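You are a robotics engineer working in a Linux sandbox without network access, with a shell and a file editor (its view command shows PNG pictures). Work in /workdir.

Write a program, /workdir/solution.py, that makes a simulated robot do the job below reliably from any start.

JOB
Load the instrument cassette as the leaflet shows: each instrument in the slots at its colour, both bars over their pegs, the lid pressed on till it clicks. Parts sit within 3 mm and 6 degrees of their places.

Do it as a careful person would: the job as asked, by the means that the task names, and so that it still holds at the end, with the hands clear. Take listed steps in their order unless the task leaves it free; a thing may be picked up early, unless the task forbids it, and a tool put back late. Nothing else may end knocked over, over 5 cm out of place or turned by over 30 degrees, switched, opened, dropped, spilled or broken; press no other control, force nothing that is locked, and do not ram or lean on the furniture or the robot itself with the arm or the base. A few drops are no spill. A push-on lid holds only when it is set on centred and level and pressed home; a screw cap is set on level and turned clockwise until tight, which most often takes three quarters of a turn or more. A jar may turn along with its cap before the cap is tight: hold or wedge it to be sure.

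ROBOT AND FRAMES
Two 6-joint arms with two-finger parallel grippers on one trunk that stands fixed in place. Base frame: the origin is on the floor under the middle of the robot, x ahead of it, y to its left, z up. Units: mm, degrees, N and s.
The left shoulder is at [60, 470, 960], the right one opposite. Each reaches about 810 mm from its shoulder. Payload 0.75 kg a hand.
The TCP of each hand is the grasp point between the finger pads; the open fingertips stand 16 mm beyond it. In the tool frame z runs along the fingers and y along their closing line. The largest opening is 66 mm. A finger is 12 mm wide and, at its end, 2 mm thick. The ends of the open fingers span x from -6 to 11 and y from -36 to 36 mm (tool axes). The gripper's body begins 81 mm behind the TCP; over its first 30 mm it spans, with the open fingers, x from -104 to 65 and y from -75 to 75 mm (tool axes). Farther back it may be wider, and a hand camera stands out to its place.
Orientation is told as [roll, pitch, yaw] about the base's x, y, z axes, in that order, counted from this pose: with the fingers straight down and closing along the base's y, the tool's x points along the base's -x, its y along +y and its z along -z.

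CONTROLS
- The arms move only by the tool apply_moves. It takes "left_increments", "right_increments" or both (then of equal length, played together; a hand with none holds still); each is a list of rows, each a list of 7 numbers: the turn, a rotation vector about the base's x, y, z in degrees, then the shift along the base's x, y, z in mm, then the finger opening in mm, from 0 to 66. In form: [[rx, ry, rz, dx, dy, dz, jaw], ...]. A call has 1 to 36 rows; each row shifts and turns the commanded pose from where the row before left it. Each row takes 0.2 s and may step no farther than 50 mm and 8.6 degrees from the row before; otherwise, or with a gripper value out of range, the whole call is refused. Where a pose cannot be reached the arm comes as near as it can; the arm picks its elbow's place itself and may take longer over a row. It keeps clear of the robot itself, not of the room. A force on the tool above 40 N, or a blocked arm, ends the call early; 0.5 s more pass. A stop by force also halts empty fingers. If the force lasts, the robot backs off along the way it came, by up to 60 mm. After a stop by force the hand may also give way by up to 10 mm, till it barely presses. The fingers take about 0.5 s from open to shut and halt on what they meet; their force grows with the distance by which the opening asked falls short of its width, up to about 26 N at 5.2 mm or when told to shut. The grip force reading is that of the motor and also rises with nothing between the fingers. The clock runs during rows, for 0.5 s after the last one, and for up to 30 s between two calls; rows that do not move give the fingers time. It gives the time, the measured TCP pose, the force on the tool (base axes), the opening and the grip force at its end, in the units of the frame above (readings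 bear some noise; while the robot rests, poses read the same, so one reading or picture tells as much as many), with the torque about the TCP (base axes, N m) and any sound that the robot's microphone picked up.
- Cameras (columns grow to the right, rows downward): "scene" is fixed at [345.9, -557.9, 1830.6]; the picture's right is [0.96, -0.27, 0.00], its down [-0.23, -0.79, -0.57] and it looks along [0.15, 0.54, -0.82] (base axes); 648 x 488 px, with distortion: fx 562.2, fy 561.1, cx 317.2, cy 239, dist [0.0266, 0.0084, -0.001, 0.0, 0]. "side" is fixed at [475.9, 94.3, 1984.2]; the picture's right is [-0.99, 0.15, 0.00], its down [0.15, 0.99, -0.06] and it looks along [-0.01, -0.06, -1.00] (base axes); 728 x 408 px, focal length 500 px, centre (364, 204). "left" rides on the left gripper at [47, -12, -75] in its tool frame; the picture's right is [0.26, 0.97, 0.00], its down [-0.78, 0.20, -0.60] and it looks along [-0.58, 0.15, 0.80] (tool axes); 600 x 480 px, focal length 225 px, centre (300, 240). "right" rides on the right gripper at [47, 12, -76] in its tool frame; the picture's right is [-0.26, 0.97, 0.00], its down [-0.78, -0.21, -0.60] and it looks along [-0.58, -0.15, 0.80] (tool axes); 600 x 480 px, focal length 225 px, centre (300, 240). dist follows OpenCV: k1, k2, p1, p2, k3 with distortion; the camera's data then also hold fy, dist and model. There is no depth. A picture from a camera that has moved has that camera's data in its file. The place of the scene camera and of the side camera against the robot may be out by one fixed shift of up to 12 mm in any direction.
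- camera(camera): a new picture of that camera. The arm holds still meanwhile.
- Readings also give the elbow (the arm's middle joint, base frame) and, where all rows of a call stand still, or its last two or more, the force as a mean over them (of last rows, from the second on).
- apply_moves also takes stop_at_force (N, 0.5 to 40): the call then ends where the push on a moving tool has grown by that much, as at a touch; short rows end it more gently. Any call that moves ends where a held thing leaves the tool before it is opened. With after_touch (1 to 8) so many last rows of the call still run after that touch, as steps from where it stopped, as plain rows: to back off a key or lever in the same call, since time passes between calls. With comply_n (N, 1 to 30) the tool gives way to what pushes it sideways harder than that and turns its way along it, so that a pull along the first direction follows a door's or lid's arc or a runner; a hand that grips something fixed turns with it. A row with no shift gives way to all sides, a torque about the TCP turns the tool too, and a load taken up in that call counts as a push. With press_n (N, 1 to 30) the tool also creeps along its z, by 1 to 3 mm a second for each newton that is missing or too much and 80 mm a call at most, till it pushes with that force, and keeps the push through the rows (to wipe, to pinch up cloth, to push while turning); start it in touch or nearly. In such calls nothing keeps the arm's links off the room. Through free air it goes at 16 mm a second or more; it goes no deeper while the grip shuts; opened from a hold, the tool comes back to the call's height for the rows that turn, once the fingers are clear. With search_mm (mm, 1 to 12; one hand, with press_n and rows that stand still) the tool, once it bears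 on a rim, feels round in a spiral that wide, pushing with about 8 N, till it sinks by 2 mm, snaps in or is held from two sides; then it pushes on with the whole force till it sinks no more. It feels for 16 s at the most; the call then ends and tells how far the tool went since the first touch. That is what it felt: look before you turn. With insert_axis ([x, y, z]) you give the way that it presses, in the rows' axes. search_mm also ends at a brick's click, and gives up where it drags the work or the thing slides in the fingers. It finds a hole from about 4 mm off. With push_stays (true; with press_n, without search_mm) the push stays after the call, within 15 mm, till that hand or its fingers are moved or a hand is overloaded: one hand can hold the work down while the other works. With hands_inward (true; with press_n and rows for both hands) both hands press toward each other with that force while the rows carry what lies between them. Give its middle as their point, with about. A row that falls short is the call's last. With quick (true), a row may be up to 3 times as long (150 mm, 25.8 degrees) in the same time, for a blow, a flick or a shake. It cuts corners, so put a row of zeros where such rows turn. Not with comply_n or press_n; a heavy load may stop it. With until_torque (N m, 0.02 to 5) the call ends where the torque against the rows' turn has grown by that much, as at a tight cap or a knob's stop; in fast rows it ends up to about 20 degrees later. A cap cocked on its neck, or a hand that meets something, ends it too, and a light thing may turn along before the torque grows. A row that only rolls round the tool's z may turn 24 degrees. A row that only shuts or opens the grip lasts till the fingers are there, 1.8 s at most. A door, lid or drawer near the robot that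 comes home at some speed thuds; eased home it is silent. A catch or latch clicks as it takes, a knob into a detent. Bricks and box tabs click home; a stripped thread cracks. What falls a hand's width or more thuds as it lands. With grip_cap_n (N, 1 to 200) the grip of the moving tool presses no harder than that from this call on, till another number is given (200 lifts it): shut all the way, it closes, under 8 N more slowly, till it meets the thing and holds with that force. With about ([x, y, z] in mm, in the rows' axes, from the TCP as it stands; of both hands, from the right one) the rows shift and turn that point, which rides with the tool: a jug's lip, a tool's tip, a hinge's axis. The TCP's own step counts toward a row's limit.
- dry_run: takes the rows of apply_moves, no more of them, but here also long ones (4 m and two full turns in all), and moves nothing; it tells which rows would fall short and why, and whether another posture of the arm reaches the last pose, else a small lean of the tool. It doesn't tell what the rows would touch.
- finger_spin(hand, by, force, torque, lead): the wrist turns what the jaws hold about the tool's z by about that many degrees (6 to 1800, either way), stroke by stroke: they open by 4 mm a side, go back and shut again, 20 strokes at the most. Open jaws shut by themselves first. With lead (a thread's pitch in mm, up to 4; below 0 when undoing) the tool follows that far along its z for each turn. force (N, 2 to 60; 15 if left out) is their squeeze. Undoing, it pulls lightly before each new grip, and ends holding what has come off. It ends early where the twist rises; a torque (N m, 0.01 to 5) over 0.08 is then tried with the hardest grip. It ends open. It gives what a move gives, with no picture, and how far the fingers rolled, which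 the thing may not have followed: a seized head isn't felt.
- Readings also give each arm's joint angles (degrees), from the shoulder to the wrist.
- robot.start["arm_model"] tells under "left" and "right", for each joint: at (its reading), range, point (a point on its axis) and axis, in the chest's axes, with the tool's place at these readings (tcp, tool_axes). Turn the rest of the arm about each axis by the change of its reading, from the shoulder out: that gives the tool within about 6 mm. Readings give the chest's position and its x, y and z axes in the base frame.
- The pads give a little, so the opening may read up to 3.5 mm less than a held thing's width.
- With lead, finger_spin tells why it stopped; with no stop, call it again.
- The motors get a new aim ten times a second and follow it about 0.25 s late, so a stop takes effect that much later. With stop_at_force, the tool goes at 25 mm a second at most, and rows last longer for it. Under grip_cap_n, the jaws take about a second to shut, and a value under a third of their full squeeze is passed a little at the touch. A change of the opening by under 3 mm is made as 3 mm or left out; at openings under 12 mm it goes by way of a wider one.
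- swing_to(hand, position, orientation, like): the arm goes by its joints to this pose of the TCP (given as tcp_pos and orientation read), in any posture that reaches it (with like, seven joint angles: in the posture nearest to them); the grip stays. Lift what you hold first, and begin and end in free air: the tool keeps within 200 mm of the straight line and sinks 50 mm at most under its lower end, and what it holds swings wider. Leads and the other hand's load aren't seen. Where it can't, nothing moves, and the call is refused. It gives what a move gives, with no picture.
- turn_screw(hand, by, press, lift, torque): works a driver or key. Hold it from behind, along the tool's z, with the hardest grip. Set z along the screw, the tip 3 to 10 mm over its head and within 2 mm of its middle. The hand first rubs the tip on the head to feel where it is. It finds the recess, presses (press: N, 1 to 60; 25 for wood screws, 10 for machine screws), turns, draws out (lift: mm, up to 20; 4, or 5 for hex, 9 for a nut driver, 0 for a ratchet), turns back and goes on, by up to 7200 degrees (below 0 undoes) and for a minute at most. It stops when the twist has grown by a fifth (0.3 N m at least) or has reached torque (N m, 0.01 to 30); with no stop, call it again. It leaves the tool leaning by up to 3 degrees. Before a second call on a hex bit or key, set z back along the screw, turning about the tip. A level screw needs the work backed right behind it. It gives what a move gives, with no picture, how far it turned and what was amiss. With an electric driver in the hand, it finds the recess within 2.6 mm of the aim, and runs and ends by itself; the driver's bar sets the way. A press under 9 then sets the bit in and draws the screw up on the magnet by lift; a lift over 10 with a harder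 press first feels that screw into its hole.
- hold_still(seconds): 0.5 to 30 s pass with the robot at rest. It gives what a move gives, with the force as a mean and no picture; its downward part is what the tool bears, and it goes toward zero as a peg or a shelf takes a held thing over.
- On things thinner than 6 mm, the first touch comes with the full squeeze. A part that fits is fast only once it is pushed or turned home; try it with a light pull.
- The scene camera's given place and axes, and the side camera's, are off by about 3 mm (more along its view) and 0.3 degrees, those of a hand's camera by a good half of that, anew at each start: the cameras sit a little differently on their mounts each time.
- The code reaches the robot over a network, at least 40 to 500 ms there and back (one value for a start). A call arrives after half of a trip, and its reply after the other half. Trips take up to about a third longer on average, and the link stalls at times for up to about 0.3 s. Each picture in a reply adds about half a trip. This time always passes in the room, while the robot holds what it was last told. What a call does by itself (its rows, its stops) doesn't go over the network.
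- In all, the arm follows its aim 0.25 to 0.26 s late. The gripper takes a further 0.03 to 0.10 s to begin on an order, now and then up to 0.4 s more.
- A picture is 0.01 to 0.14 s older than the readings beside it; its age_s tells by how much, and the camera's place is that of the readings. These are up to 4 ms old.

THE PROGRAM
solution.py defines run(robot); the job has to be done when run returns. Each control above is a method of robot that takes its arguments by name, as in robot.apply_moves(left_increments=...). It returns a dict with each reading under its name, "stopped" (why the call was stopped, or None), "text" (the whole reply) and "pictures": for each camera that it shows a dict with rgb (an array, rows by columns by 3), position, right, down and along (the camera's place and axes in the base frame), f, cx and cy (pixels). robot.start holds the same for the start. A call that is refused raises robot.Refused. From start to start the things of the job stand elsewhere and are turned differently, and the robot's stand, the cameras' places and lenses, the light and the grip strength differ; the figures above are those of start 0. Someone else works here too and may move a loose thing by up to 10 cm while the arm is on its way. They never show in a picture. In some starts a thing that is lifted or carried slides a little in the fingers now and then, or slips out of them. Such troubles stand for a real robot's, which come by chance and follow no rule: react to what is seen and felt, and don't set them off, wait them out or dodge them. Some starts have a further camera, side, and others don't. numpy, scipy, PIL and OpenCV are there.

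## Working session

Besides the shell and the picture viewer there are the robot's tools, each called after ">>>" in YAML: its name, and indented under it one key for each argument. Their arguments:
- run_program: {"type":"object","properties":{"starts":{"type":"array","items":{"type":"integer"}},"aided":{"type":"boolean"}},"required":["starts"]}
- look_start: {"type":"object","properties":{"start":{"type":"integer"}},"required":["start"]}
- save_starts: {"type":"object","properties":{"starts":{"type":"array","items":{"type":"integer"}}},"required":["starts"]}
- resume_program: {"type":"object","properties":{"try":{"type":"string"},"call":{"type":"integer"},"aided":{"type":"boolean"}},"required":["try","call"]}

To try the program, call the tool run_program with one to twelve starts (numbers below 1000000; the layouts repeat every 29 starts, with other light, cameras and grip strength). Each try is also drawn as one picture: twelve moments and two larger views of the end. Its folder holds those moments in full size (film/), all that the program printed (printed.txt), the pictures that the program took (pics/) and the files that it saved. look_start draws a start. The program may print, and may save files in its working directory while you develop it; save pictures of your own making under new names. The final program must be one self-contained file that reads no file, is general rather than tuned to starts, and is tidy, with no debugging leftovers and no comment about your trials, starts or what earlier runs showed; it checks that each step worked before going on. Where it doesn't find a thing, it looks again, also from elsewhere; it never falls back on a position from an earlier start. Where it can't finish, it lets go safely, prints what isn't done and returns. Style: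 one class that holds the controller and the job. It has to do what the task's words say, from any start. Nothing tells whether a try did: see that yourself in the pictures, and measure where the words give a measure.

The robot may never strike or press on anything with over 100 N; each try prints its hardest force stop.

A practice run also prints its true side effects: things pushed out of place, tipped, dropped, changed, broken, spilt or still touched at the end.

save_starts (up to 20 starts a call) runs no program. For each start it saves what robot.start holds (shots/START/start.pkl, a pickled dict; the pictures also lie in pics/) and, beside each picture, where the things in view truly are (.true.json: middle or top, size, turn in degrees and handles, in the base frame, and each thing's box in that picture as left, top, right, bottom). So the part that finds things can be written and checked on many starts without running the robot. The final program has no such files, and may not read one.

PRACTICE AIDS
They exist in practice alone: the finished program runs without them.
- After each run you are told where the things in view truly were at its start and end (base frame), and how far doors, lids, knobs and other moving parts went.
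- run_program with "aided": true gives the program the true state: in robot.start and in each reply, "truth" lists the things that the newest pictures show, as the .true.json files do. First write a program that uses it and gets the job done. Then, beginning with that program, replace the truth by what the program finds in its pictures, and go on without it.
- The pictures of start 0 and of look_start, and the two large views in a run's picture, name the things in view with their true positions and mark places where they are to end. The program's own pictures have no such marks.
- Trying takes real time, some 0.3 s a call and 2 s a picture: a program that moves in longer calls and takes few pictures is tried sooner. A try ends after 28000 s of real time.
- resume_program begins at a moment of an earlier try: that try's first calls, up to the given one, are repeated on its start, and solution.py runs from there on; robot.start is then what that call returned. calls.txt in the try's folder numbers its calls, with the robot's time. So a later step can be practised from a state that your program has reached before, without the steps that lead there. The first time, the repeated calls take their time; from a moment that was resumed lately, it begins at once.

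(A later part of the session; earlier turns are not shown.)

```bash
cd /workdir && sed -n 1,440p solution.py
```

```text
"""Load the instrument cassette: six instruments, two retaining bars, then the lid.

All poses are 4 x 4 matrices in the cassette's frame (origin in the middle of its floor, x away
from the robot, z up; mm and degrees). The perforation of the floor serves as a calibration
target: each hand picture that shows it refines that arm's joint offsets and camera mount.
"""
from itertools import product
from types import SimpleNamespace

import cv2
import numpy as np
from scipy.optimize import least_squares
from scipy.spatial import cKDTree
from scipy.spatial.transform import Rotation

# The arms: moving joints, how far each sags and sticks (degrees) at a middling reach, and how stiff
# it is (N mm per square degree).
JOINTS = [0, 1, 3, 4, 5, 6]
SAG = np.array([0.0, 1.1, 0.6, 0.0, 0.15, 0.0])
SLACK = np.array([0.2, 0.65, 0.42, 0.18, 0.14, 0.28])
STIFFNESS = np.array([60.0, 60.0, 42.0, 15.0, 14.0, 8.0])
BIAS_RANGE = (-1.0, -1.2, -3.0, -1.6, -1.6, -1.6), (1.0, 2.0, 2.4, 1.6, 1.8, 1.8)
STRAIGHTEST = 35.5
FINGERS_DOWN = np.diag([-1.0, 1.0, -1.0, 1.0])

# The hand in the tool's frame: a finger as three convex pieces, its back edge and its heel (y counted
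# from its pad), the body as boxes, and the middle of the pads.
BLADE = np.array([(-1, 0, 16.5), (8.5, 0, 16.5), (-1, 2.5, 16.5), (8.5, 2.5, 16.5),
                  (-20, 7.5, -55), (20.5, 5, -40), (-20, 25, -55), (21, 23, -38)])
KNUCKLE = np.array([(x, y, z) for y in (6, 26) for x, z in
                    [(20, -39), (25, -43), (27, -50), (25, -57), (20, -72), (-20, -72), (-21, -57)]])
RACK = np.array(list(product((-20, 25), (-45, 0), (-77, -74.5))))
SPINE = np.linspace((-9, 5, -2), (-16, 9, -30), 15)
HEEL = np.vstack([np.linspace((x, 17.3 - x / 7, -28), (x, 23.3 - x / 7, -46), 7) for x in range(-23, -4, 3)])
BODY = [((-104, -22, -135), (-60, 22, -96)), ((-20, -75, -105), (20, 75, -81)),
        ((-60, -35, -200), (45, 35, -90)), ((35, -25, -100), (65, 25, -63))]
PAD = np.array([3.7, 0.0, 11.0])

# Hues, and their change where a picture's red is overexposed.
HUES = dict(green=135, red=0, blue=220, orange=22, purple=275, yellow=47, teal=183)
BURNT = dict(orange=7, yellow=11)

# The cassette and its lid, the level of the board, and the places round the cassette to look at.
HOLE_PITCH = 9.5
FLOOR_HOLES = np.array([(i - 8.5, j - 8.5, 0) for i in range(18) for j in range(18)]) * HOLE_PITCH + (-0.75, 1.25, 0)
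LID_HOLES = FLOOR_HOLES[(np.abs(FLOOR_HOLES[:, 0] - 4) > 33) | (np.abs(FLOOR_HOLES[:, 1]) > 48)]
SLOT_PITCH, SLOT_Z, BAR_Z, LID_Z = 25.0, 12.5, 23.5, 36.0
RIM = np.array([93.0, 95.0, 32.5])
COMB_X, COMB_TOP, PEG_Y, PEG_TOP = 34.0, 17.0, 79.0, 27.5
TAB_DEPTH = 12.0
BOARD = -5.5
LOOKOUTS = [(10, 215), (70, 0), (10, -210), (90, 290), (-60, 300), (-60, 40), (170, 150), (150, -150), (-60, -260)]

# The parts, each with its x along its length: half sizes of what is gripped (of the lid, the handle),
# and the rolls at which it may lie.
INSTRUMENTS = ["green", "red", "blue", "orange", "purple", "yellow"]
HALF = dict(instrument=np.array([55, 5.5, 5.5]), bar=np.array([88, 7, 5.0]), lid=np.array([25, 7.5, 8.0]))
ROLLS = dict(instrument=(0,), bar=(0, 90), lid=(0,))
CIRCLE = np.array([(np.cos(angle), np.sin(angle), 0) for angle in np.radians(np.arange(9, 360, 18))])
BAR_HOLES = np.vstack([3 * CIRCLE + (x, 0, HALF["bar"][2]) for x in (PEG_Y, -PEG_Y)])

# Taking a part, all from its middle: where its rests stand and how high they reach, where along it the
# fingers may grip and how deep they go, and the heights at which it is sought in the hand.
SUPPORTS = dict(instrument=(COMB_X, 3.0), bar=(54.5, -5.0))
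GRIP_OFFSETS = dict(instrument=(0, -12, 12, -30, 30), bar=(20, 0, -25, -38, 45, -50, -66, -78), lid=(0,))
TIP_DEPTHS = dict(instrument=(8.0, 4.5, 2.5), bar=(6.0, 4.0), lid=(4.0,))
SLIPS = dict(instrument=(0, -3.5, -7, -10.5, 3), bar=(0, -3.5, -7, -10.5, 3), lid=(0, -8))

# Ways to come down on a part: spare opening, whether the heels must be clear too, least clearance, cost.
OPENINGS = [(12, True, 0.5, 0), (8.5, True, 0.5, 5), (5.5, True, 0.5, 22), (5.5, False, 0.5, 50),
            (5.5, False, -1.5, 65), (5.5, False, -3.5, 90)]

# Putting it in: the points that are lined up, at what height and how finely, the lengthwise shift of
# each attempt, the height at which it is let go, and within what of that it counts as having gone in.
ENDS = np.array([(1.0, 0, 0), (-1.0, 0, 0)])
SPAN = dict(instrument=COMB_X, bar=PEG_Y, lid=90.0)
HOVER = dict(instrument=12.0, bar=12.5, lid=16.0)
AIM = dict(instrument=0.8, bar=0.55, lid=0.7)
NUDGES = dict(instrument=(0, 0, 0), bar=(0, 0, 0, 1.5, -1.5, 0, 3, -3, 0), lid=(0, 0, 0, 0))
DROP = dict(instrument=1.0, bar=2.0, lid=1.0)
ENTERED = dict(instrument=5.0, bar=3.0, lid=3.5)


def unit(v):
    v = np.asarray(v, float)
    return v / np.linalg.norm(v, axis=-1, keepdims=True)


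def length(v):
    return float(np.linalg.norm(v))


def turn(x=0.0, y=0.0, z=0.0):
    """Pose that turns by a rotation vector."""
    T = np.eye(4)
    T[:3, :3] = cv2.Rodrigues(np.radians([float(x), float(y), float(z)]))[0]
    return T


def shift(x=0.0, y=0.0, z=0.0):
    T = np.eye(4)
    T[:3, 3] = x, y, z
    return T


def frame(axes, origin):
    """Pose from three nearly orthogonal axes and an origin."""
    u, _, v = np.linalg.svd(np.array(axes, float).T)
    T = shift(*origin)
    T[:3, :3] = u @ v
    return T


def inverse(T):
    return np.linalg.inv(T)


def carry(T, points):
    return np.asarray(points, float) @ T[:3, :3].T + T[:3, 3]


def nudged(T, step):
    """The pose shifted by step[:3] and turned about its own origin by step[3:], in outer axes."""
    out = turn(*step[3:]) @ T
    out[:3, 3] = T[:3, 3] + step[:3]
    return out


def gap(goal, start):
    """The step that nudges start onto goal."""
    R = goal[:3, :3] @ start[:3, :3].T
    v = np.array([R[2, 1] - R[1, 2], R[0, 2] - R[2, 0], R[1, 0] - R[0, 1]]) / 2
    sine, cosine = length(v), (np.trace(R) - 1) / 2
    if cosine < -0.99:
        v = Rotation.from_matrix(R).as_rotvec()
    elif sine > 1e-9:
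        v *= np.arctan2(sine, cosine) / sine
    return np.concatenate([goal[:3, 3] - start[:3, 3], np.degrees(v)])


def heading(v):
    return float(np.degrees(np.arctan2(v[1], v[0])))


def wrapped(angle, period=360.0):
    return (angle + period / 2) % period - period / 2


def askew(a, b):
    """The angle between the lengths of two poses, seen from above."""
    return abs(wrapped(heading(a[:, 0]) - heading(b[:, 0]), 180))


def coincide(a, b):
    return length((a - b)[:2, 3]) < 11 and askew(a, b) < 10


def block(low, high):
    """The eight corners of a box."""
    return np.array([(x, y, z) for z in (low[2], high[2]) for y in (low[1], high[1]) for x in (low[0], high[0])], float)


def filled(corners, counts):
    """A lattice of points through a solid with eight corners, with so many points along x, y and z."""
    x, y, z = (np.linspace((1, 0), (0, 1), count) for count in counts)
    return np.einsum("ak,bj,ci,kjid->abcd", z, y, x, np.reshape(corners, (2, 2, 2, 3))).reshape(-1, 3)


def best_of(fits):
    """Of the fits (score first) that aren't None, the one that scores highest."""
    return max(filter(None, fits), key=lambda fit: fit[0], default=None)


def project(view, points):
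    p = carry(inverse(view.pose), points)
    return p[..., :2] / np.maximum(p[..., 2:], 1.0) * view.focal + view.centre


def on_level(view, pixels, z):
    """Where the rays through the pixels meet the level z."""
    d = (np.asarray(pixels, float) - view.centre) / view.focal
    d = np.concatenate([d, np.ones(d.shape[:-1] + (1,))], -1) @ view.pose[:3, :3].T
    return view.pose[:3, 3] + d * (z - view.pose[2, 3]) / np.minimum(d[..., 2:], -1e-3)


def sample(image, pixels):
    """Values of an image at a 2-D array of pixel positions; zero outside."""
    pixels = np.asarray(pixels, np.float32)
    return cv2.remap(image, pixels[..., 0], pixels[..., 1], cv2.INTER_LINEAR)


# The top of the lid's plate, seen from the middle of its handle.
PLATE = shift(z=-HALF["lid"][2]) @ turn(z=90)


class CassetteLoader:
    """Controller for both arms and the job of loading the cassette."""

    def __init__(self, robot):
        self.robot = robot
        self.reply = robot.start
        self.left, self.right = self.new_arm("left"), self.new_arm("right")
        self.arms = {"left": self.left, "right": self.right}
        self.cassette = np.eye(4)
        self.slots = {}
        self.supports = []
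        self.searches = 0
        self.clicked = False
        self.parts = [self.new_part(colour + " instrument", "instrument", colour) for colour in INSTRUMENTS]
        self.parts += [self.new_part("first bar", "bar", "teal"), self.new_part("second bar", "bar", "teal"),
                       self.new_part("lid", "lid", "teal")]
        self.body = np.vstack([filled(block(low, high), np.subtract(high, low) // 11 + 2) for low, high in BODY])

    # ---------------------------------------------------------------- kinematics

    def new_arm(self, name):
        start = self.robot.start
        model, picture = start["arm_model"][name], start["pictures"][name]
        chest = frame(start["chest axes"], start["chest position"])
        camera = frame([picture[k] for k in ("right", "down", "along")], picture["position"])
        arm = SimpleNamespace(
            name=name, zero=np.array(model["at"])[JOINTS], limits=np.array(model["range"])[JOINTS],
            points=carry(chest, model["point"])[JOINTS],
            axes=unit(np.array(model["axis"])[JOINTS]) @ chest[:3, :3].T,
            home=chest @ frame(model["tool_axes"], model["tcp"]),
            given_mount=inverse(self.read_pose(name)) @ camera,
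            base=np.eye(4), offsets=np.zeros(6), sightings=[], jaw=66.0, load=None, held=None, source=None,
            head=0.0 if name == "left" else 75.0, parked=False,
            aim=None, side=np.zeros(6), bias=np.zeros(6))
        arm.mount = arm.given_mount
        self.read_joints(arm)
        return arm

    def read_pose(self, name):
        T = shift(*self.reply[name + "_tcp_pos"])
        T[:3, :3] = Rotation.from_euler("xyz", self.reply[name + "_orientation"], degrees=True).as_matrix()
        return T @ FINGERS_DOWN

    def read_joints(self, arm):
        """Joint angles from the coarse joint readings and the finer pose reading together."""
        q = np.array(self.reply[arm.name + "_joint angles"])[JOINTS]
        T, jacobian = self.chain(arm, q)
        weights = np.array([1, 1, 1, 3, 3, 3.0])
        system = np.vstack([jacobian * weights[:, None], 3 * np.eye(6)])
        misfit = np.concatenate([gap(self.read_pose(arm.name), T) * weights, np.zeros(6)])
        arm.q = q + np.linalg.lstsq(system, misfit, rcond=None)[0]
        arm.width = self.reply[arm.name + "_grip_width"]

    def accept(self, reply):
        self.reply = reply
        for arm in self.arms.values():
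            self.read_joints(arm)
            if arm.load is self.parts[-1] and any(word in str(reply.get("heard")) for word in ("snap", "click")):
                self.clicked = True

    @staticmethod
    def chain(arm, q):
        """Tool pose in the robot's frame at these joint angles, and its Jacobian."""
        T, axes, points = np.eye(4), np.empty((6, 3)), np.empty((6, 3))
        for i in range(6):
            axes[i], points[i] = T[:3, :3] @ arm.axes[i], T[:3, :3] @ arm.points[i] + T[:3, 3]
            link = turn(*arm.axes[i] * (q[i] - arm.zero[i]))
            link[:3, 3] = arm.points[i] - link[:3, :3] @ arm.points[i]
            T = T @ link
        T = T @ arm.home
        return T, np.vstack([np.radians(np.cross(axes, T[:3, 3] - points)).T, axes.T])

    def tool(self, arm):
        """Where the tool truly is."""
        return arm.base @ self.chain(arm, arm.q + arm.offsets)[0]

    def solve(self, arm, goal, seed=None, spare=0.0):
        """Joint readings at which the tool truly is at the goal, or None if out of reach."""
        goal = inverse(arm.base) @ goal
        wrist = carry(goal, carry(inverse(arm.home), arm.points[4])) - arm.points[1]
        if length(wrist) > 597 - spare:
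            return None
        if seed is None:
            swung = wrapped(heading(wrist) - heading(arm.points[4] - arm.points[1]))
            q = np.array([arm.zero[0] + swung * arm.axes[0, 2], 20, 70, 0, 70, 0])
            T, jacobian = self.chain(arm, q)
            q[5] = gap(goal, T)[3:] @ jacobian[3:, 5]
        else:
            q = seed + arm.offsets
        for _ in range(40):
            T, jacobian = self.chain(arm, q)
            error = gap(goal, T)
            if np.abs(error).max() < 0.005:
                q = q - arm.offsets
                if seed is None:
                    q[5] = wrapped(q[5])
                margin = 2 + spare
                inside = np.all(q > arm.limits[:, 0] + margin) and np.all(q < arm.limits[:, 1] - margin)
                return q if inside and q[2] > STRAIGHTEST + spare and q[4] > 8 + spare else None
            step = np.linalg.solve(jacobian.T @ jacobian + 1e-4 * np.eye(6), jacobian.T @ error)
            q = q + step * min(1.0, 20 / np.abs(step).max())
        return None

    # ---------------------------------------------------------------- motion

    def lag(self, arm, q):
        """How far the joints rest from their aim, having last moved to arm.side."""
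        load = np.ones(6)
        load[1] = length((self.chain(arm, q)[0][:3, 3] - arm.points[1])[:2]) / 550
        return (SAG - arm.side * SLACK) * load + arm.bias

    def send(self, arm, aims, rest=2):
        """Play joint aims as rows of the robot's own increments."""
        rows, T = [], self.chain(arm, arm.aim)[0]
        for aim in aims:
            previous, T = T, self.chain(arm, aim)[0]
            step = gap(T, previous)
            count = int(max(length(step[:3]) / 48, length(step[3:]) / 8.4)) + 1
            rows += [[*(step[3:] / count).tolist(), *(step[:3] / count).tolist(), arm.jaw]] * count
            arm.aim = aim
        rows += [[0.0] * 6 + [arm.jaw]] * rest
        for i in range(0, len(rows), 36):
            self.accept(self.robot.apply_moves(**{arm.name + "_increments": rows[i:i + 36]}))
            if self.reply["stopped"]:
                arm.side, arm.bias = np.zeros(6), np.zeros(6)
                arm.aim = arm.q - self.lag(arm, arm.q)
                raise RuntimeError("the %s arm was stopped: %s" % (arm.name, self.reply["stopped"]))

    def follow(self, arm, path):
        """Move along joint readings, taking up the slack wherever a joint reverses."""
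        aims, previous, extreme = [], arm.q, arm.q
        for q in path:
            travel = q - extreme
            reverses = (travel * arm.side <= 0) & (np.abs(travel) > 0.06)
            arm.side = np.where(reverses, np.sign(travel), arm.side)
            extreme = np.where(travel * arm.side > 0, q, extreme)
            if not aims:
                aims.append(previous - self.lag(arm, previous))
            aims.append(q - self.lag(arm, q))
        self.send(arm, aims)
        arm.bias = np.clip(arm.bias + arm.q - arm.aim - self.lag(arm, arm.q), *BIAS_RANGE)

    def move(self, arm, *goals, stride=24.0):
        """Move the tool along straight lines through the goals, easing in and out."""
        path, start, q = [], self.tool(arm), arm.q
        for goal in goals:
            step, first, last = gap(goal, start), q, self.solve(arm, goal, q)
            if last is None:
                raise RuntimeError("a pose is out of the %s arm's reach" % arm.name)
            count = int(1.5 * max(length(step[:3]) / stride, length(step[3:]) / 5)) + 2
            for part in (1 - np.cos(np.pi * np.arange(1, count + 1) / count)) / 2:
                q = self.solve(arm, nudged(start, step * part), q)
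                q = first + (last - first) * part if q is None else q
                path.append(q)
            start = goal
        self.follow(arm, path)

    def settle(self, arm, goal, points, across, height, tries=6):
        """Correct the pose until the points (tool frame) are that near to where the goal puts them.

        Small errors are taken out by the wrist and the shoulder alone: the other joints stay stuck.
        """
        goal = inverse(arm.base) @ goal
        for attempt in range(tries + 1):
            T, jacobian = self.chain(arm, arm.q + arm.offsets)
            errors, whole = carry(goal, points) - carry(T, points), gap(goal, T)
            aside, rise = np.linalg.norm(errors[:, :2], axis=1).max(), errors[:, 2].mean()
            if aside < across and abs(rise) < height:
                return True
            if attempt == tries:
                return False
            if length(errors[:, :2].mean(0)) > 3.5 or length(whole[3:5]) > 3 or abs(rise) > 20:
                step = np.linalg.lstsq(jacobian, whole, rcond=None)[0]
            else:
                levers = carry(T, points) - T[:3, 3]
                rates = jacobian[:3] + np.radians(np.cross(jacobian[3:].T, levers[:, None])).transpose(0, 2, 1)
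                system, wanted, joints = rates[:, :2].reshape(-1, 6), errors[:, :2].ravel(), [3, 4, 5]
                if abs(rise) > 0.8 * height:
                    system, wanted = np.vstack([system, rates[:, 2].mean(0)]), np.append(wanted, rise)
                    joints = [1, 3, 4, 5]
                step = np.zeros(6)
                step[joints] = np.linalg.lstsq(system[:, joints], wanted, rcond=None)[0]
            count = int(abs(rise) / 3) + 1
            self.follow(arm, [arm.q + step * (i + 1) / count for i in range(count)])

    def hoisted(self, arm, q, rise):
        """The joint readings with the tool so much higher, by the shoulder alone."""
        return q + np.eye(6)[1] * rise / self.chain(arm, q)[1][2, 1]

    def hoist(self, arm, rise):
        self.follow(arm, np.linspace(arm.q, self.hoisted(arm, arm.q, rise), int(abs(rise) / 2.5) + 2)[1:])

    def above(self, arm, goal, rise):
        """The pose from which the shoulder alone lowers the tool by so much onto the goal."""
        q = self.solve(arm, goal, arm.q)
        if q is None:
            raise RuntimeError("a pose is out of the %s arm's reach" % arm.name)
        return arm.base @ self.chain(arm, self.hoisted(arm, q, rise) + arm.offsets)[0]

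    def lower(self, arm, goal, points):
        """Lower the points (tool frame) to the goal by the shoulder alone. Returns the height that is left."""
        def left():
            return np.mean(carry(self.tool(arm), points)[:, 2] - carry(goal, points)[:, 2])

        bias = arm.bias
        for _ in range(3):
            height = left()
            if height < 1.0:
                break
            self.hoist(arm, -height)
            if left() > max(height - 0.7, 2.5) or self.reply[arm.name + "_wrist_force"][2] > 14:
                break
        arm.bias = bias
        return left()

    def press(self, arm):
        """Push straight down, harder and harder, then ease off. Tells whether there was a click."""
        rest, give = arm.aim, -self.chain(arm, arm.q)[1][2] / STIFFNESS
        for force in range(6, 60, 3):
            clicked = self.clicked
            self.send(arm, np.linspace(arm.aim, rest + give * force, 3)[1:])
            if clicked or length(self.reply[arm.name + "_wrist_force"]) > 34:
                break
        self.send(arm, np.linspace(arm.aim, rest, 7)[1:])
        return self.clicked

    def swing(self, arm, q):
        """Go by the joints to these readings. The first swing also tells where the robot is aiming."""
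        if arm.aim is None:
            arm.side = np.sign(q - arm.q) * (np.abs(q - arm.q) > 2)
            arm.aim = q - self.lag(arm, q)
            T = self.chain(arm, arm.aim)[0] @ FINGERS_DOWN
            try:
                return self.accept(self.robot.swing_to(
                    hand=arm.name, position=T[:3, 3].tolist(), like=np.insert(arm.aim, 2, 0.0).tolist(),
                    orientation=Rotation.from_matrix(T[:3, :3]).as_euler("xyz", degrees=True).tolist()))
            except self.robot.Refused:
                arm.side = np.zeros(6)
                arm.aim = arm.q - self.lag(arm, arm.q)
        self.follow(arm, np.linspace(arm.q, q, int(length((q - arm.q) * (2, 2, 2, 1, 1, 1)) / 7) + 2)[1:])

    def set_jaw(self, arm, opening, rest=4):
        arm.jaw = float(opening)
        self.send(arm, [], rest=rest)
```

```bash
cd /workdir && sed -n 441,860p solution.py
```

```text
    # ---------------------------------------------------------------- pictures

    def new_view(self, name, picture):
        """A hand's picture, undistorted and white-balanced, with its pose and what the fingers leave free."""
        focal = np.array([picture["f"], picture.get("fy", picture["f"])], float)
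        centre = np.array([picture["cx"], picture["cy"]]) - 0.5
        rgb = np.asarray(picture["rgb"], np.float32)
        if np.any(picture.get("dist")):
            matrix = np.array([[focal[0], 0, centre[0]], [0, focal[1], centre[1]], [0, 0, 1]])
            rgb = cv2.undistort(rgb, matrix, np.array(picture["dist"], float))
        high, low = rgb.max(2), rgb.min(2)
        pale = (low > 0.75 * high) & (high > np.percentile(high, 60)) & (high < 250)
        if pale.sum() > 500:
            white = np.median(rgb[pale], axis=0)
            rgb = rgb * (white.mean() / white)
        arm = self.arms[name]
        view = SimpleNamespace(rgb=rgb, focal=focal, centre=centre, pose=arm.mount, tints={}, shows_floor=False,
                               free=np.ones(rgb.shape[:2], np.float32))
        for piece, side in product((BLADE, KNUCKLE, RACK), (1, -1)):
            corners = project(view, (piece + (0, arm.width / 2, 0)) * (1, side, 1))
            cv2.fillConvexPoly(view.free, cv2.convexHull(np.round(corners).astype(np.int32)), 0)
        view.free = cv2.erode(view.free, np.ones((5, 5), np.uint8))
        view.pose = self.tool(arm) @ arm.mount
        return view

    def snap(self, name):
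        return self.new_view(name, self.robot.camera(camera=name)["pictures"][name])

    @staticmethod
    def tint(view, colour):
        """How strongly each pixel shows the colour, and whether it is of that colour at all."""
        if colour not in view.tints:
            r, g, b = cv2.split(cv2.GaussianBlur(view.rgb, (0, 0), 0.6))
            angle = np.radians(HUES[colour] + BURNT.get(colour, 0) * (r > 0.93 * np.percentile(r, 99.9)))
            u, v = r - (g + b) / 2, (g - b) * 0.866
            along, beside = u * np.cos(angle) + v * np.sin(angle), v * np.cos(angle) - u * np.sin(angle)
            spread = 0.21 if colour in ("red", "orange", "yellow") else 0.4
            strength = (along * np.clip(2.5 - 1.5 * np.abs(beside) / (spread * np.abs(along) + 2), 0, 1)).clip(0)
            view.tints[colour] = (strength / (np.maximum(np.maximum(r, g), b) + 60)).astype(np.float32)
        return view.tints[colour], (view.tints[colour] > (0.145 if colour == "teal" else 0.19)) * view.free

    @staticmethod
    def find_holes(view, plane, extent):
        """Centres (x, y in the plane) of the dark holes seen on a plane, within the extent."""
        steps = np.arange(-extent, extent, 0.5)
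        pixels = project(view, carry(plane, np.stack(np.meshgrid(steps, steps, [0.0]), -1)[:, :, 0]))
        grey = np.log(sample(view.rgb.mean(2), pixels) + 10)
        core = cv2.GaussianBlur(grey, (0, 0), 2.2)
        response = cv2.GaussianBlur(grey, (0, 0), 3.6) - core
        peaks = (response == cv2.dilate(response, np.ones((9, 9), np.uint8))) & (response > 0.012)
        free = cv2.erode(sample(view.free, pixels), np.ones((15, 15), np.uint8), borderValue=0)
        rows, columns = np.nonzero(peaks & (free > 0.99))
        if not len(rows):
            return np.zeros((0, 2))
        circle = 9 * np.exp(2j * np.pi * np.arange(16) / 16)
        ring = sample(core, np.stack([columns[:, None] + circle.real, rows[:, None] + circle.imag], -1))
        ring -= core[rows, columns, None]
        whole = ring.min(1) > 0.6 * ring.mean(1)
        fine = []
        for dr, dc in ((0, 1), (1, 0)):
            before, at, after = (response[rows + k * dr, columns + k * dc] for k in (-1, 0, 1))
            fine.append((after - before) / (2 * (2 * at - before - after) + 1e-9))
        return (np.column_stack([columns + fine[0], rows + fine[1]]) / 2 - extent)[whole]

    @staticmethod
    def number_holes(points):
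        """Which points form a square lattice of about unit pitch, and the map onto its cells."""
        distances, neighbours = cKDTree(points).query(points, 5)
        links = (points[neighbours[:, 1:]] - points[:, None]) @ (1, 1j)
        regular = np.abs(distances[:, 1:] - 1) < 0.2
        seeds = sorted(np.nonzero(regular.sum(1) >= 3)[0], key=lambda i: length(points[i]) - 2 * regular[i].sum())
        best = np.zeros(len(points), bool), None
        for seed in seeds[:48:8]:
            angle = np.degrees(np.angle(np.sum(links[seed][regular[seed]] ** 4)) / 4)
            mapping = (turn(z=-angle) @ shift(*-points[seed]))[np.ix_([0, 1, 3], [0, 1, 3])]
            for radius in (1.6, 2.5, 4, 6, 9, 13, 26, 26):
                cells = cv2.perspectiveTransform(points[None], mapping)[0]
                used = np.linalg.norm(cells - np.round(cells), axis=1) < (0.25 if radius < 10 else 0.12)
                used &= np.linalg.norm(cells, axis=1) < radius
                spread = np.ptp(np.round(cells[used]), axis=0).min() if used.any() else 0
                if used.sum() >= 16 and spread >= 3:
                    found = cv2.findHomography(points[used], np.round(cells[used]))[0]
                    mapping = mapping if found is None else found
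                elif used.sum() >= 4 and spread >= 1:
                    known = np.column_stack([points[used], np.ones(used.sum())])
                    mapping[:2] = np.linalg.lstsq(known, np.round(cells[used]), rcond=None)[0].T
            if used.sum() > best[0].sum():
                best = used, mapping
        return best

    def fit_holes(self, view, guess, doubt, pattern, marks, walled=False):
        """Pose of a perforated plate near the guess (doubt: by how many mm that is likely off).

        The lattice repeats, so each step of it is scored by the holes that are and aren't seen and by
        the marks (colour: points on the plate). Returns score, pose and the holes seen, or None.
        """
        extent = 125
        points = self.find_holes(view, guess, extent)
        used, mapping = self.number_holes(points / HOLE_PITCH) if len(points) >= 25 else (np.zeros(1), None)
        if used.sum() < 25:
            return None
        cells = np.round(cv2.perspectiveTransform(points[None, used] / HOLE_PITCH, mapping)[0])
        pixels = project(view, carry(guess, np.pad(points[used], ((0, 0), (0, 1)))))

        def adjusted(pose, holes, seen, **options):
            fit = least_squares(lambda step: (project(view, carry(nudged(pose, step), holes)) - seen).ravel(),
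                                np.zeros(6), **options)
            return nudged(pose, fit.x), np.linalg.norm(fit.fun.reshape(-1, 2), axis=1)

        holes = np.pad((cells - mapping[:2, 2] / mapping[2, 2]) * HOLE_PITCH, ((0, 0), (0, 1)))
        lattice = adjusted(guess @ turn(z=-heading(mapping[:, 0])), holes, pixels, method="lm")[0]
        steps = np.mgrid[-12:13, -12:13, 0:1].reshape(3, -1).T[:, None] * HOLE_PITCH
        steps = steps + wrapped(holes[0] - pattern[0], HOLE_PITCH)
        eye = (inverse(lattice) @ view.pose)[:3, 3] - steps

        high, low = view.rgb.max(2), view.rgb.min(2)
        plain = cv2.erode((high - low < 0.15 * (high + 60)).astype(np.float32), np.ones((3, 3), np.uint8))

        def showing(spots, mask):
            visible = sample(view.free * mask, project(view, carry(lattice, spots + steps))) > 0.5
            if walled:
                rim = spots + (eye - spots) * (RIM[2] - spots[:, 2:]) / (eye - spots)[..., 2:]
                visible &= np.all(np.abs(rim[..., :2]) < RIM[:2] - 6.5, -1)
            return visible & np.all(np.abs(spots + steps) < extent - 4, -1)

        distances, match = cKDTree(holes).query(pattern + steps, distance_upper_bound=1)
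        visible = showing(pattern, plain)
        matched = sum(showing(spots, self.tint(view, colour)[1]).sum(1) for colour, spots in marks.items())
        marked = matched + showing(np.vstack(list(marks.values())), plain).sum(1)
        away = project(view, carry(lattice, steps[:, 0])) - project(view, guess[:3, 3])
        away = np.linalg.norm(away / view.focal, axis=1) * length((view.pose - guess)[:3, 3])
        scores = (np.sum(visible * (1.5 * (distances < 1) - 0.5), 1) + 2.5 * matched - marked
                  - np.minimum(2 * (away / doubt) ** 2, 14 + away / 10))
        second, best = np.argsort(scores)[-2:]
        seen = distances[best] < 1
        needed = max(25, 0 if walled else 0.6 * visible[best].sum())
        if scores[best] < scores[second] + 4 or seen.sum() < needed or matched[best] < 0.4 * marked[best] - 2:
            return None
        pose, errors = adjusted(lattice @ shift(*steps[best, 0]), pattern[seen], pixels[match[best, seen]],
                                loss="cauchy", f_scale=0.2)
        good = errors < 0.7
        return (scores[best], pose, pattern[seen][good]) if good.sum() >= max(25, 0.7 * seen.sum()) else None

    # ---------------------------------------------------------------- calibration

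    def calibrate(self, arm):
        """Fit joint offsets, camera mount and the arm's place to its sightings of the floor."""
        sightings = arm.sightings[:7] + arm.sightings[7:][-14:]
        start = arm.base

        def model(x):
            return (turn(z=x[3]) @ shift(*x[:3]) @ start, np.concatenate([[0], x[4:9]]),
                    nudged(arm.given_mount, x[9:]))

        def misfit(x):
            base, offsets, mount = model(x)
            errors = [gap(base @ self.chain(arm, s.q + offsets)[0] @ mount @ s.seen, s.place)
                      * s.weights * (3 if s is sightings[-1] else 1) for s in sightings]
            return np.concatenate(errors + [x / ([30] * 3 + [3] + [1, 1, 2.5, 2.5, 2.5] + [1.7] * 3 + [0.17] * 3)])

        first = np.concatenate([np.zeros(4), arm.offsets[1:], gap(arm.mount, arm.given_mount)])
        arm.base, arm.offsets, arm.mount = model(least_squares(misfit, first, method="lm", xtol=1e-4, ftol=1e-4).x)

    def sight_floor(self, arm, view):
        """If the view shows the cassette's floor, note whether it has moved, and calibrate on it."""
        marks = {colour: np.array([(x, y + side, 0) for x in (-9, 0, 9) for side in (-5.5, 5.5)])
                 for colour, y in self.slots.items()}
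        for part in self.parts[:-1]:
            if part.done:
                marks[part.colour] = carry(part.home, np.outer(np.linspace(-0.85, 0.85, 8), part.half * (1, 0, 0)))
        novice = len(arm.sightings) < 4
        found = self.fit_holes(view, self.cassette, 15 if novice else 3, FLOOR_HOLES, marks, walled=True)
        if found is None:
            return False
        _, pose, holes = found
        middle = shift(*holes.mean(0))
        error = gap(pose @ middle, self.cassette @ middle)
        if not novice and max(abs(error[2]), 2 * length(error[3:5])) > 3:
            self.move_cassette(pose)
            return True
        if not novice and max(length(error[:2]), 2.5 * abs(error[5])) > 1.1:
            self.move_cassette(nudged(self.cassette @ middle, error * (1, 1, 0, 0, 0, 1)) @ inverse(middle))
        narrowest = np.sqrt(np.linalg.eigvalsh(np.cov(holes[:, :2].T))[0])
        tilt = 0.04 + 0.08 * length((view.pose - pose @ middle)[:3, 3]) / narrowest / np.sqrt(len(holes))
        arm.sightings.append(SimpleNamespace(
            q=arm.q, seen=inverse(view.pose) @ pose @ middle, place=self.cassette @ middle,
            weights=1 / np.array([0.25, 0.25, 0.3, tilt, tilt, 0.06])))
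        self.calibrate(arm)
        view.pose = self.tool(arm) @ arm.mount
        return True

    def move_cassette(self, pose):
        """Note that the cassette, with all that lies in it, has come to this pose."""
        for part in self.parts:
            if part.pose is not None and self.over_cassette(part.pose):
                part.pose = pose @ inverse(self.cassette) @ part.pose
        self.cassette = pose

    def over_cassette(self, pose):
        return bool(np.all(np.abs(carry(inverse(self.cassette), pose[:3, 3])[:2]) < RIM[:2]))

    def find_tags(self, view):
        """The cassette's pose from its row of colour tags, or None."""
        level = view.pose[2, 3] - 500
        blobs = []
        for colour in INSTRUMENTS:
            mask = self.tint(view, colour)[1].astype(np.uint8)
            count, labels, boxes, _ = cv2.connectedComponentsWithStats(mask)
            for i in np.nonzero(boxes[1:, 4] > 25)[0] + 1:
                points = on_level(view, np.argwhere(labels == i)[:, ::-1], level)[:, :2]
                sides = np.sqrt(12 * np.linalg.eigvalsh(np.cov(points.T)).clip(0))
                if sides[1] < 2.2 * sides[0]:
                    blobs.append((points.mean(0), np.sqrt(sides.prod()), colour))
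        rows = []
        for first, size, colour in blobs:
            for last, _, other in blobs:
                step = (last - first) / 5
                if other == colour or not 0.6 < size / max(length(step), 1e-6) < 1.15:
                    continue
                row = [min(blobs, key=lambda b: length(b[0] - first - k * step)) for k in range(6)]
                worst = max(length(b[0] - first - k * step) for k, b in enumerate(row))
                scale = SLOT_PITCH / length(step)
                middle = np.append((first + last) / 2, level)
                middle = view.pose[:3, 3] + (middle - view.pose[:3, 3]) * scale
                in_reach = length(carry(inverse(self.left.base), middle) - self.left.points[1]) < 850
                if len({b[2] for b in row}) == 6 and worst * scale < 5 and in_reach and step[1] > 0:
                    rows.append((worst * scale, shift(*middle) @ turn(z=heading(step) - 90), [b[2] for b in row]))
        return min(rows, key=lambda row: row[0])[1:] if rows else None

    # ---------------------------------------------------------------- finding the parts

    @staticmethod
    def new_part(name, kind, colour):
        half = HALF[kind]
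        if kind == "instrument":
            hull = np.array([(x, *radius * spoke[:2]) for spoke in CIRCLE
                             for x, radius in [(-54.3, 2.6), (-45, 5.5), (45, 5.5), (54.3, 2.6)]])
        else:
            hull = np.vstack([np.sign(CIRCLE) * (half - 3) + 3 * CIRCLE + (0, 0, z) for z in (-half[2], half[2])])
        return SimpleNamespace(name=name, kind=kind, colour=colour, half=half, hull=hull, home=None,
                               pose=None, done=False, missed=[])

    def blanked(self, view, parts):
        """The view with those of the parts left out that it shows where they were last seen."""
        free = view.free.copy()
        for part in parts:
            axis = project(view, carry(part.pose, np.linspace(*ENDS * 0.9 * part.half, 20)))[None]
            if sample(self.tint(view, part.colour)[1], axis).sum() > 0.35 * sample(view.free, axis).sum() + 0.1:
                outline = project(view, carry(part.pose, block(-part.half - 0.7, part.half + 0.7)))
                cv2.fillConvexPoly(free, cv2.convexHull(np.round(outline).astype(np.int32)), 0)
        return SimpleNamespace(**dict(vars(view), free=free))

    def search(self, view, part, near, radius):
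        """Rough poses of the part's coloured body, in the plane of near and within the radius, the best first."""
        long, wide = part.half[:2]
        steps = np.arange(-radius - long, radius + long + 1, 2.0)
        grid = carry(near, np.stack(np.meshgrid(steps, steps, [0.0]), -1)[:, :, 0])
        pixels = project(view, grid)
        coloured, free = sample(self.tint(view, part.colour)[1], pixels), sample(view.free, pixels)
        if coloured.sum() < 0.4 * long * wide:
            return
        window = tuple(slice(max(k.min() - int(long), 0), k.max() + int(long)) for k in np.nonzero(coloured))
        grid, coloured, free = grid[window], coloured[window], free[window]
        span = np.arange(-int(long / 2) - 6, int(long / 2) + 7) * 2.0
        angles, scores = np.arange(-90, 90, 3), []
        for angle in angles:
            spot = (span[None] + 1j * span[:, None]) * np.exp(-1j * np.radians(angle))
            outside = np.maximum(np.abs(spot.real) - long, np.abs(spot.imag) - wide)
            core, flank = (outside < -1).astype(np.float32), (np.abs(outside - 8) < 3).astype(np.float32)
            scores.append(cv2.filter2D(2 * coloured - free, -1, core / core.sum(), borderType=cv2.BORDER_CONSTANT)
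                          - cv2.filter2D(coloured, -1, flank / flank.sum(), borderType=cv2.BORDER_CONSTANT))
        distance = np.linalg.norm(grid - near[:3, 3], axis=-1)
        score = np.max(scores, 0) - np.where(distance > radius, 9, 0.1 * distance / radius)
        for _ in range(3):
            at = np.unravel_index(score.argmax(), score.shape)
            if score[at] < 0.4:
                return
            if distance[at] < radius - 3:
                angle = angles[np.argmax([layer[at] for layer in scores])]
                yield shift(*grid[at] - near[:3, 3]) @ near @ turn(z=angle)
            score[np.linalg.norm(grid - grid[at], axis=-1) < long] = 0

    def trace(self, view, part, pose, reach):
        """Points of the part's outline at this pose, and the colour edges found within reach (mm) of them."""
        corners = project(view, carry(pose, part.hull))
        ring = cv2.convexHull(corners.astype(np.float32), returnPoints=False)[:, 0]
        sides = corners[np.roll(ring, -1)] - corners[ring]
        ends = np.cumsum(np.linalg.norm(sides, axis=1))
        marks = np.linspace(0, ends[-1], 300, endpoint=False)
        side = np.searchsorted(ends, marks, "right")
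        back = ((ends[side] - marks) / np.linalg.norm(sides[side], axis=1))[:, None]
        points = part.hull[ring[side]] * back + part.hull[np.roll(ring, -1)[side]] * (1 - back)
        normals = unit(sides[side][:, ::-1] * (1, -1))
        if part.kind == "bar" and pose[2, 2] > 0.85:
            rims = project(view, carry(pose, BAR_HOLES)).reshape(2, -1, 2)
            points = np.vstack([points, BAR_HOLES])
            normals = np.vstack([normals, *unit(rims.mean(1, keepdims=True) - rims)])
        pixels = project(view, carry(pose, points))
        limit = np.maximum(reach * view.focal[0] / carry(inverse(view.pose) @ pose, points)[:, 2:].clip(30), 3.5)
        offsets = np.arange(-limit.max() - 2, limit.max() + 2.1, 0.5)
        probes = pixels[:, None] + normals[:, None] * offsets[:, None]
        profile, free = sample(self.tint(view, part.colour)[0], probes), sample(view.free, probes) > 0.99
        fall = (profile[:, :-4] - profile[:, 4:]) * free[:, :-4] * free[:, 4:]
        before, peak, after, offsets = fall[:, :-2], fall[:, 1:-1], fall[:, 2:], offsets[3:-3]
        merit = peak * (peak >= before) * (peak > after) * (before > 0) * (after > 0) * (np.abs(offsets) < limit)
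        at = np.argmax(merit * (1 - 0.3 * (offsets / limit) ** 2), 1)
        fine = 0.25 * (after - before) / np.maximum(2 * peak - before - after, 1e-6)
        edge, found = offsets[at] + fine[np.arange(len(at)), at], merit.max(1) > 0.045
        edges, visible = pixels + normals * edge[:, None], sample(view.free, pixels[None])[0] > 0.99
        if reach <= 2:
            edges = self.sharpened(view, edges, normals)
        return points[found], edges[found], normals[found], visible

    @staticmethod
    def sharpened(view, edges, normals):
        """The edge points moved along their normals to where the colours of both sides mix evenly."""
        offsets = np.arange(-2.5, 2.6, 0.25)[:, None]
        for _ in range(2):
            colours = sample(view.rgb, edges[:, None] + normals[:, None] * offsets)
            colours -= 0.6 * colours.mean(2, keepdims=True)
            colours -= colours[:, -3:].mean(1, keepdims=True)
            inner = colours[:, :3].mean(1, keepdims=True)
            share = np.sum(colours * inner, 2) / (np.sum(inner ** 2, 2) + 1e-6)
            edges = edges + normals * (0.625 * np.sum(share.clip(0.3, 0.7) - 0.5, 1, keepdims=True)).clip(-1.5, 1.5)
        return edges

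    def fit_outline(self, views, part, guess, roll=0, held=False):
        """How well the part's outline fits near the guess, rolled about its length, and its pose; or None.

        An outline tells little about the roll, and a single one little about height and pitch unless both
        ends are in sight: what it doesn't tell is kept from the guess unless that is clearly wrong.
        """
        def posed(x):
            return guess @ nudged(np.eye(4), x[:6]) @ turn(x=roll)

        def misfit(x):
            pixels = np.vstack([project(view, carry(posed(x), trace[0])) for view, trace in zip(views, traces)])
            errors = np.sum((pixels - edges) * normals, 1) + x[6]
            return np.sign(errors) * softness * np.sqrt(np.log1p((errors / softness) ** 2))

        doubts = np.array((2.5, 1, 1.5, 1.5, 2, 1, 1) if held else (8, 8, 8, 2, 2.5, 8, 1), float)
        axis = unit(project(views[0], carry(guess, (1, 0, 0))) - project(views[0], guess[:3, 3]))
        x, height = np.zeros(7), doubts[2]
        for reach, softness in [(7, 3.0), (4, 1.5), (2, 0.7), (1.6, 0.7), (1.2, 0.5)]:
            traces = [self.trace(view, part, posed(x), reach) for view in views]
            points, edges, normals, visible = map(np.concatenate, zip(*traces))
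            if len(points) < 40:
                return None
            whole = len(views) > 1 or all(length(normals[end * points[:, 0] > 0] @ axis) > 1.4 for end in (1, -1))
            doubts[2], doubts[6] = height if whole else 0.05, 1 if reach > 2 else 0.4
            x = least_squares(lambda x: np.concatenate([misfit(x) / 1.3, x / doubts]), x, method="lm",
                              xtol=1e-4, ftol=1e-4).x
            if reach == 2:
                if held:
                    kept = 0 if whole and part.kind == "bar" else 2
                else:
                    kept = 2.5 if whole else 90
                doubts[3:5] = np.where(np.abs(x[3:5]) < (5 * len(views), kept), 0.02, doubts[3:5])
        support, visible = np.sum(np.abs(misfit(x)) < 0.6) / len(views), visible.sum() / len(views)
        score = support - visible - 70 * x[6] ** 2 if held else support + 50 * whole - 30 * x[6] ** 2
        return (score, posed(x)) if support > max(40, 0.45 * visible) else None

    def fit_lid(self, view, guess, held=False):
        """How well the lid's holes and handle fit near the guess, and its pose; or None.

        Unless it is held, it may lie either way round.
        """
        def fit_turned(angle):
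            fit = self.fit_holes(view, guess @ turn(z=angle) @ PLATE, 3 if held else 6, LID_HOLES, {"teal": handle})
            if fit is None:
                return None
            pose = fit[1] @ inverse(PLATE)
            points, edges, normals, _ = self.trace(view, self.parts[-1], pose, 4)
            errors = np.sum((edges - project(view, carry(pose, points))) * normals, 1)
            spread = np.mean(np.abs(errors - np.median(errors))) if len(errors) > 20 else 4
            return fit[0] - 4 * spread, pose

        handle = np.array([(x, y, 2 * HALF["lid"][2]) for x in (-4, 4) for y in (-20, -10, 0, 10, 20)])
        return best_of(map(fit_turned, (0,) if held else (0, 180)))

    def spot(self, views, part, near, radius, rises=(0,), rolls=(0,)):
        """Take the part's pose from the views if it lies within the radius, about so much higher and so rolled.

        It may lie level, or slope as it did before.
        """
        def first_fit(rise, roll, slope):
            plane = shift(*near[:3, 3] + (0, 0, rise)) @ turn(z=heading(near[:, 0])) @ turn(y=slope)
            for guess in [*self.search(view, part, plane, radius)] + ([near] if part.done else []):
                fit = self.fit_lid(view, guess) if part.kind == "lid" else self.fit_outline(views, part, guess, roll)
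                if fit and not any(p.colour == part.colour and coincide(fit[1], p.pose) for p in others):
                    return fit[0] - 40 * (roll != 0) - 10 * (slope != 0), fit[1]
            return None

        others = [p for p in self.parts if p is not part and p.colour == "teal" and p.pose is not None]
        views = [self.blanked(view, others) for view in views]
        view, before = views[0], -np.degrees(np.arcsin(near[2, 0]))
        slopes = (0, before) if abs(before) > 2.5 else (0,)
        best = best_of(first_fit(*option) for option in product(rises, rolls, slopes))
        if best:
            part.pose = best[1]
        return bool(best)

    def spot_in_hand(self, arm, view):
        """Take the pose of the load from the view; it may have slid down between the fingers."""
        def fit_at(rise):
            guess = tool @ arm.held @ turn(x=-roll) @ shift(z=rise)
            if part.kind == "lid":
                return self.fit_lid(view, guess, held=True)
            fit = self.fit_outline([view], part, guess, roll, held=True)
            return fit and (fit[0] + 35 * (rise == 0), fit[1])

        part, tool, roll = arm.load, self.tool(arm), 90 * self.tipped(arm.load)
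        best = best_of(map(fit_at, (0,) if roll else SLIPS[part.kind]))
        if best:
            arm.held = inverse(tool) @ best[1]
        return bool(best)

    # ---------------------------------------------------------------- looking around

    @staticmethod
```

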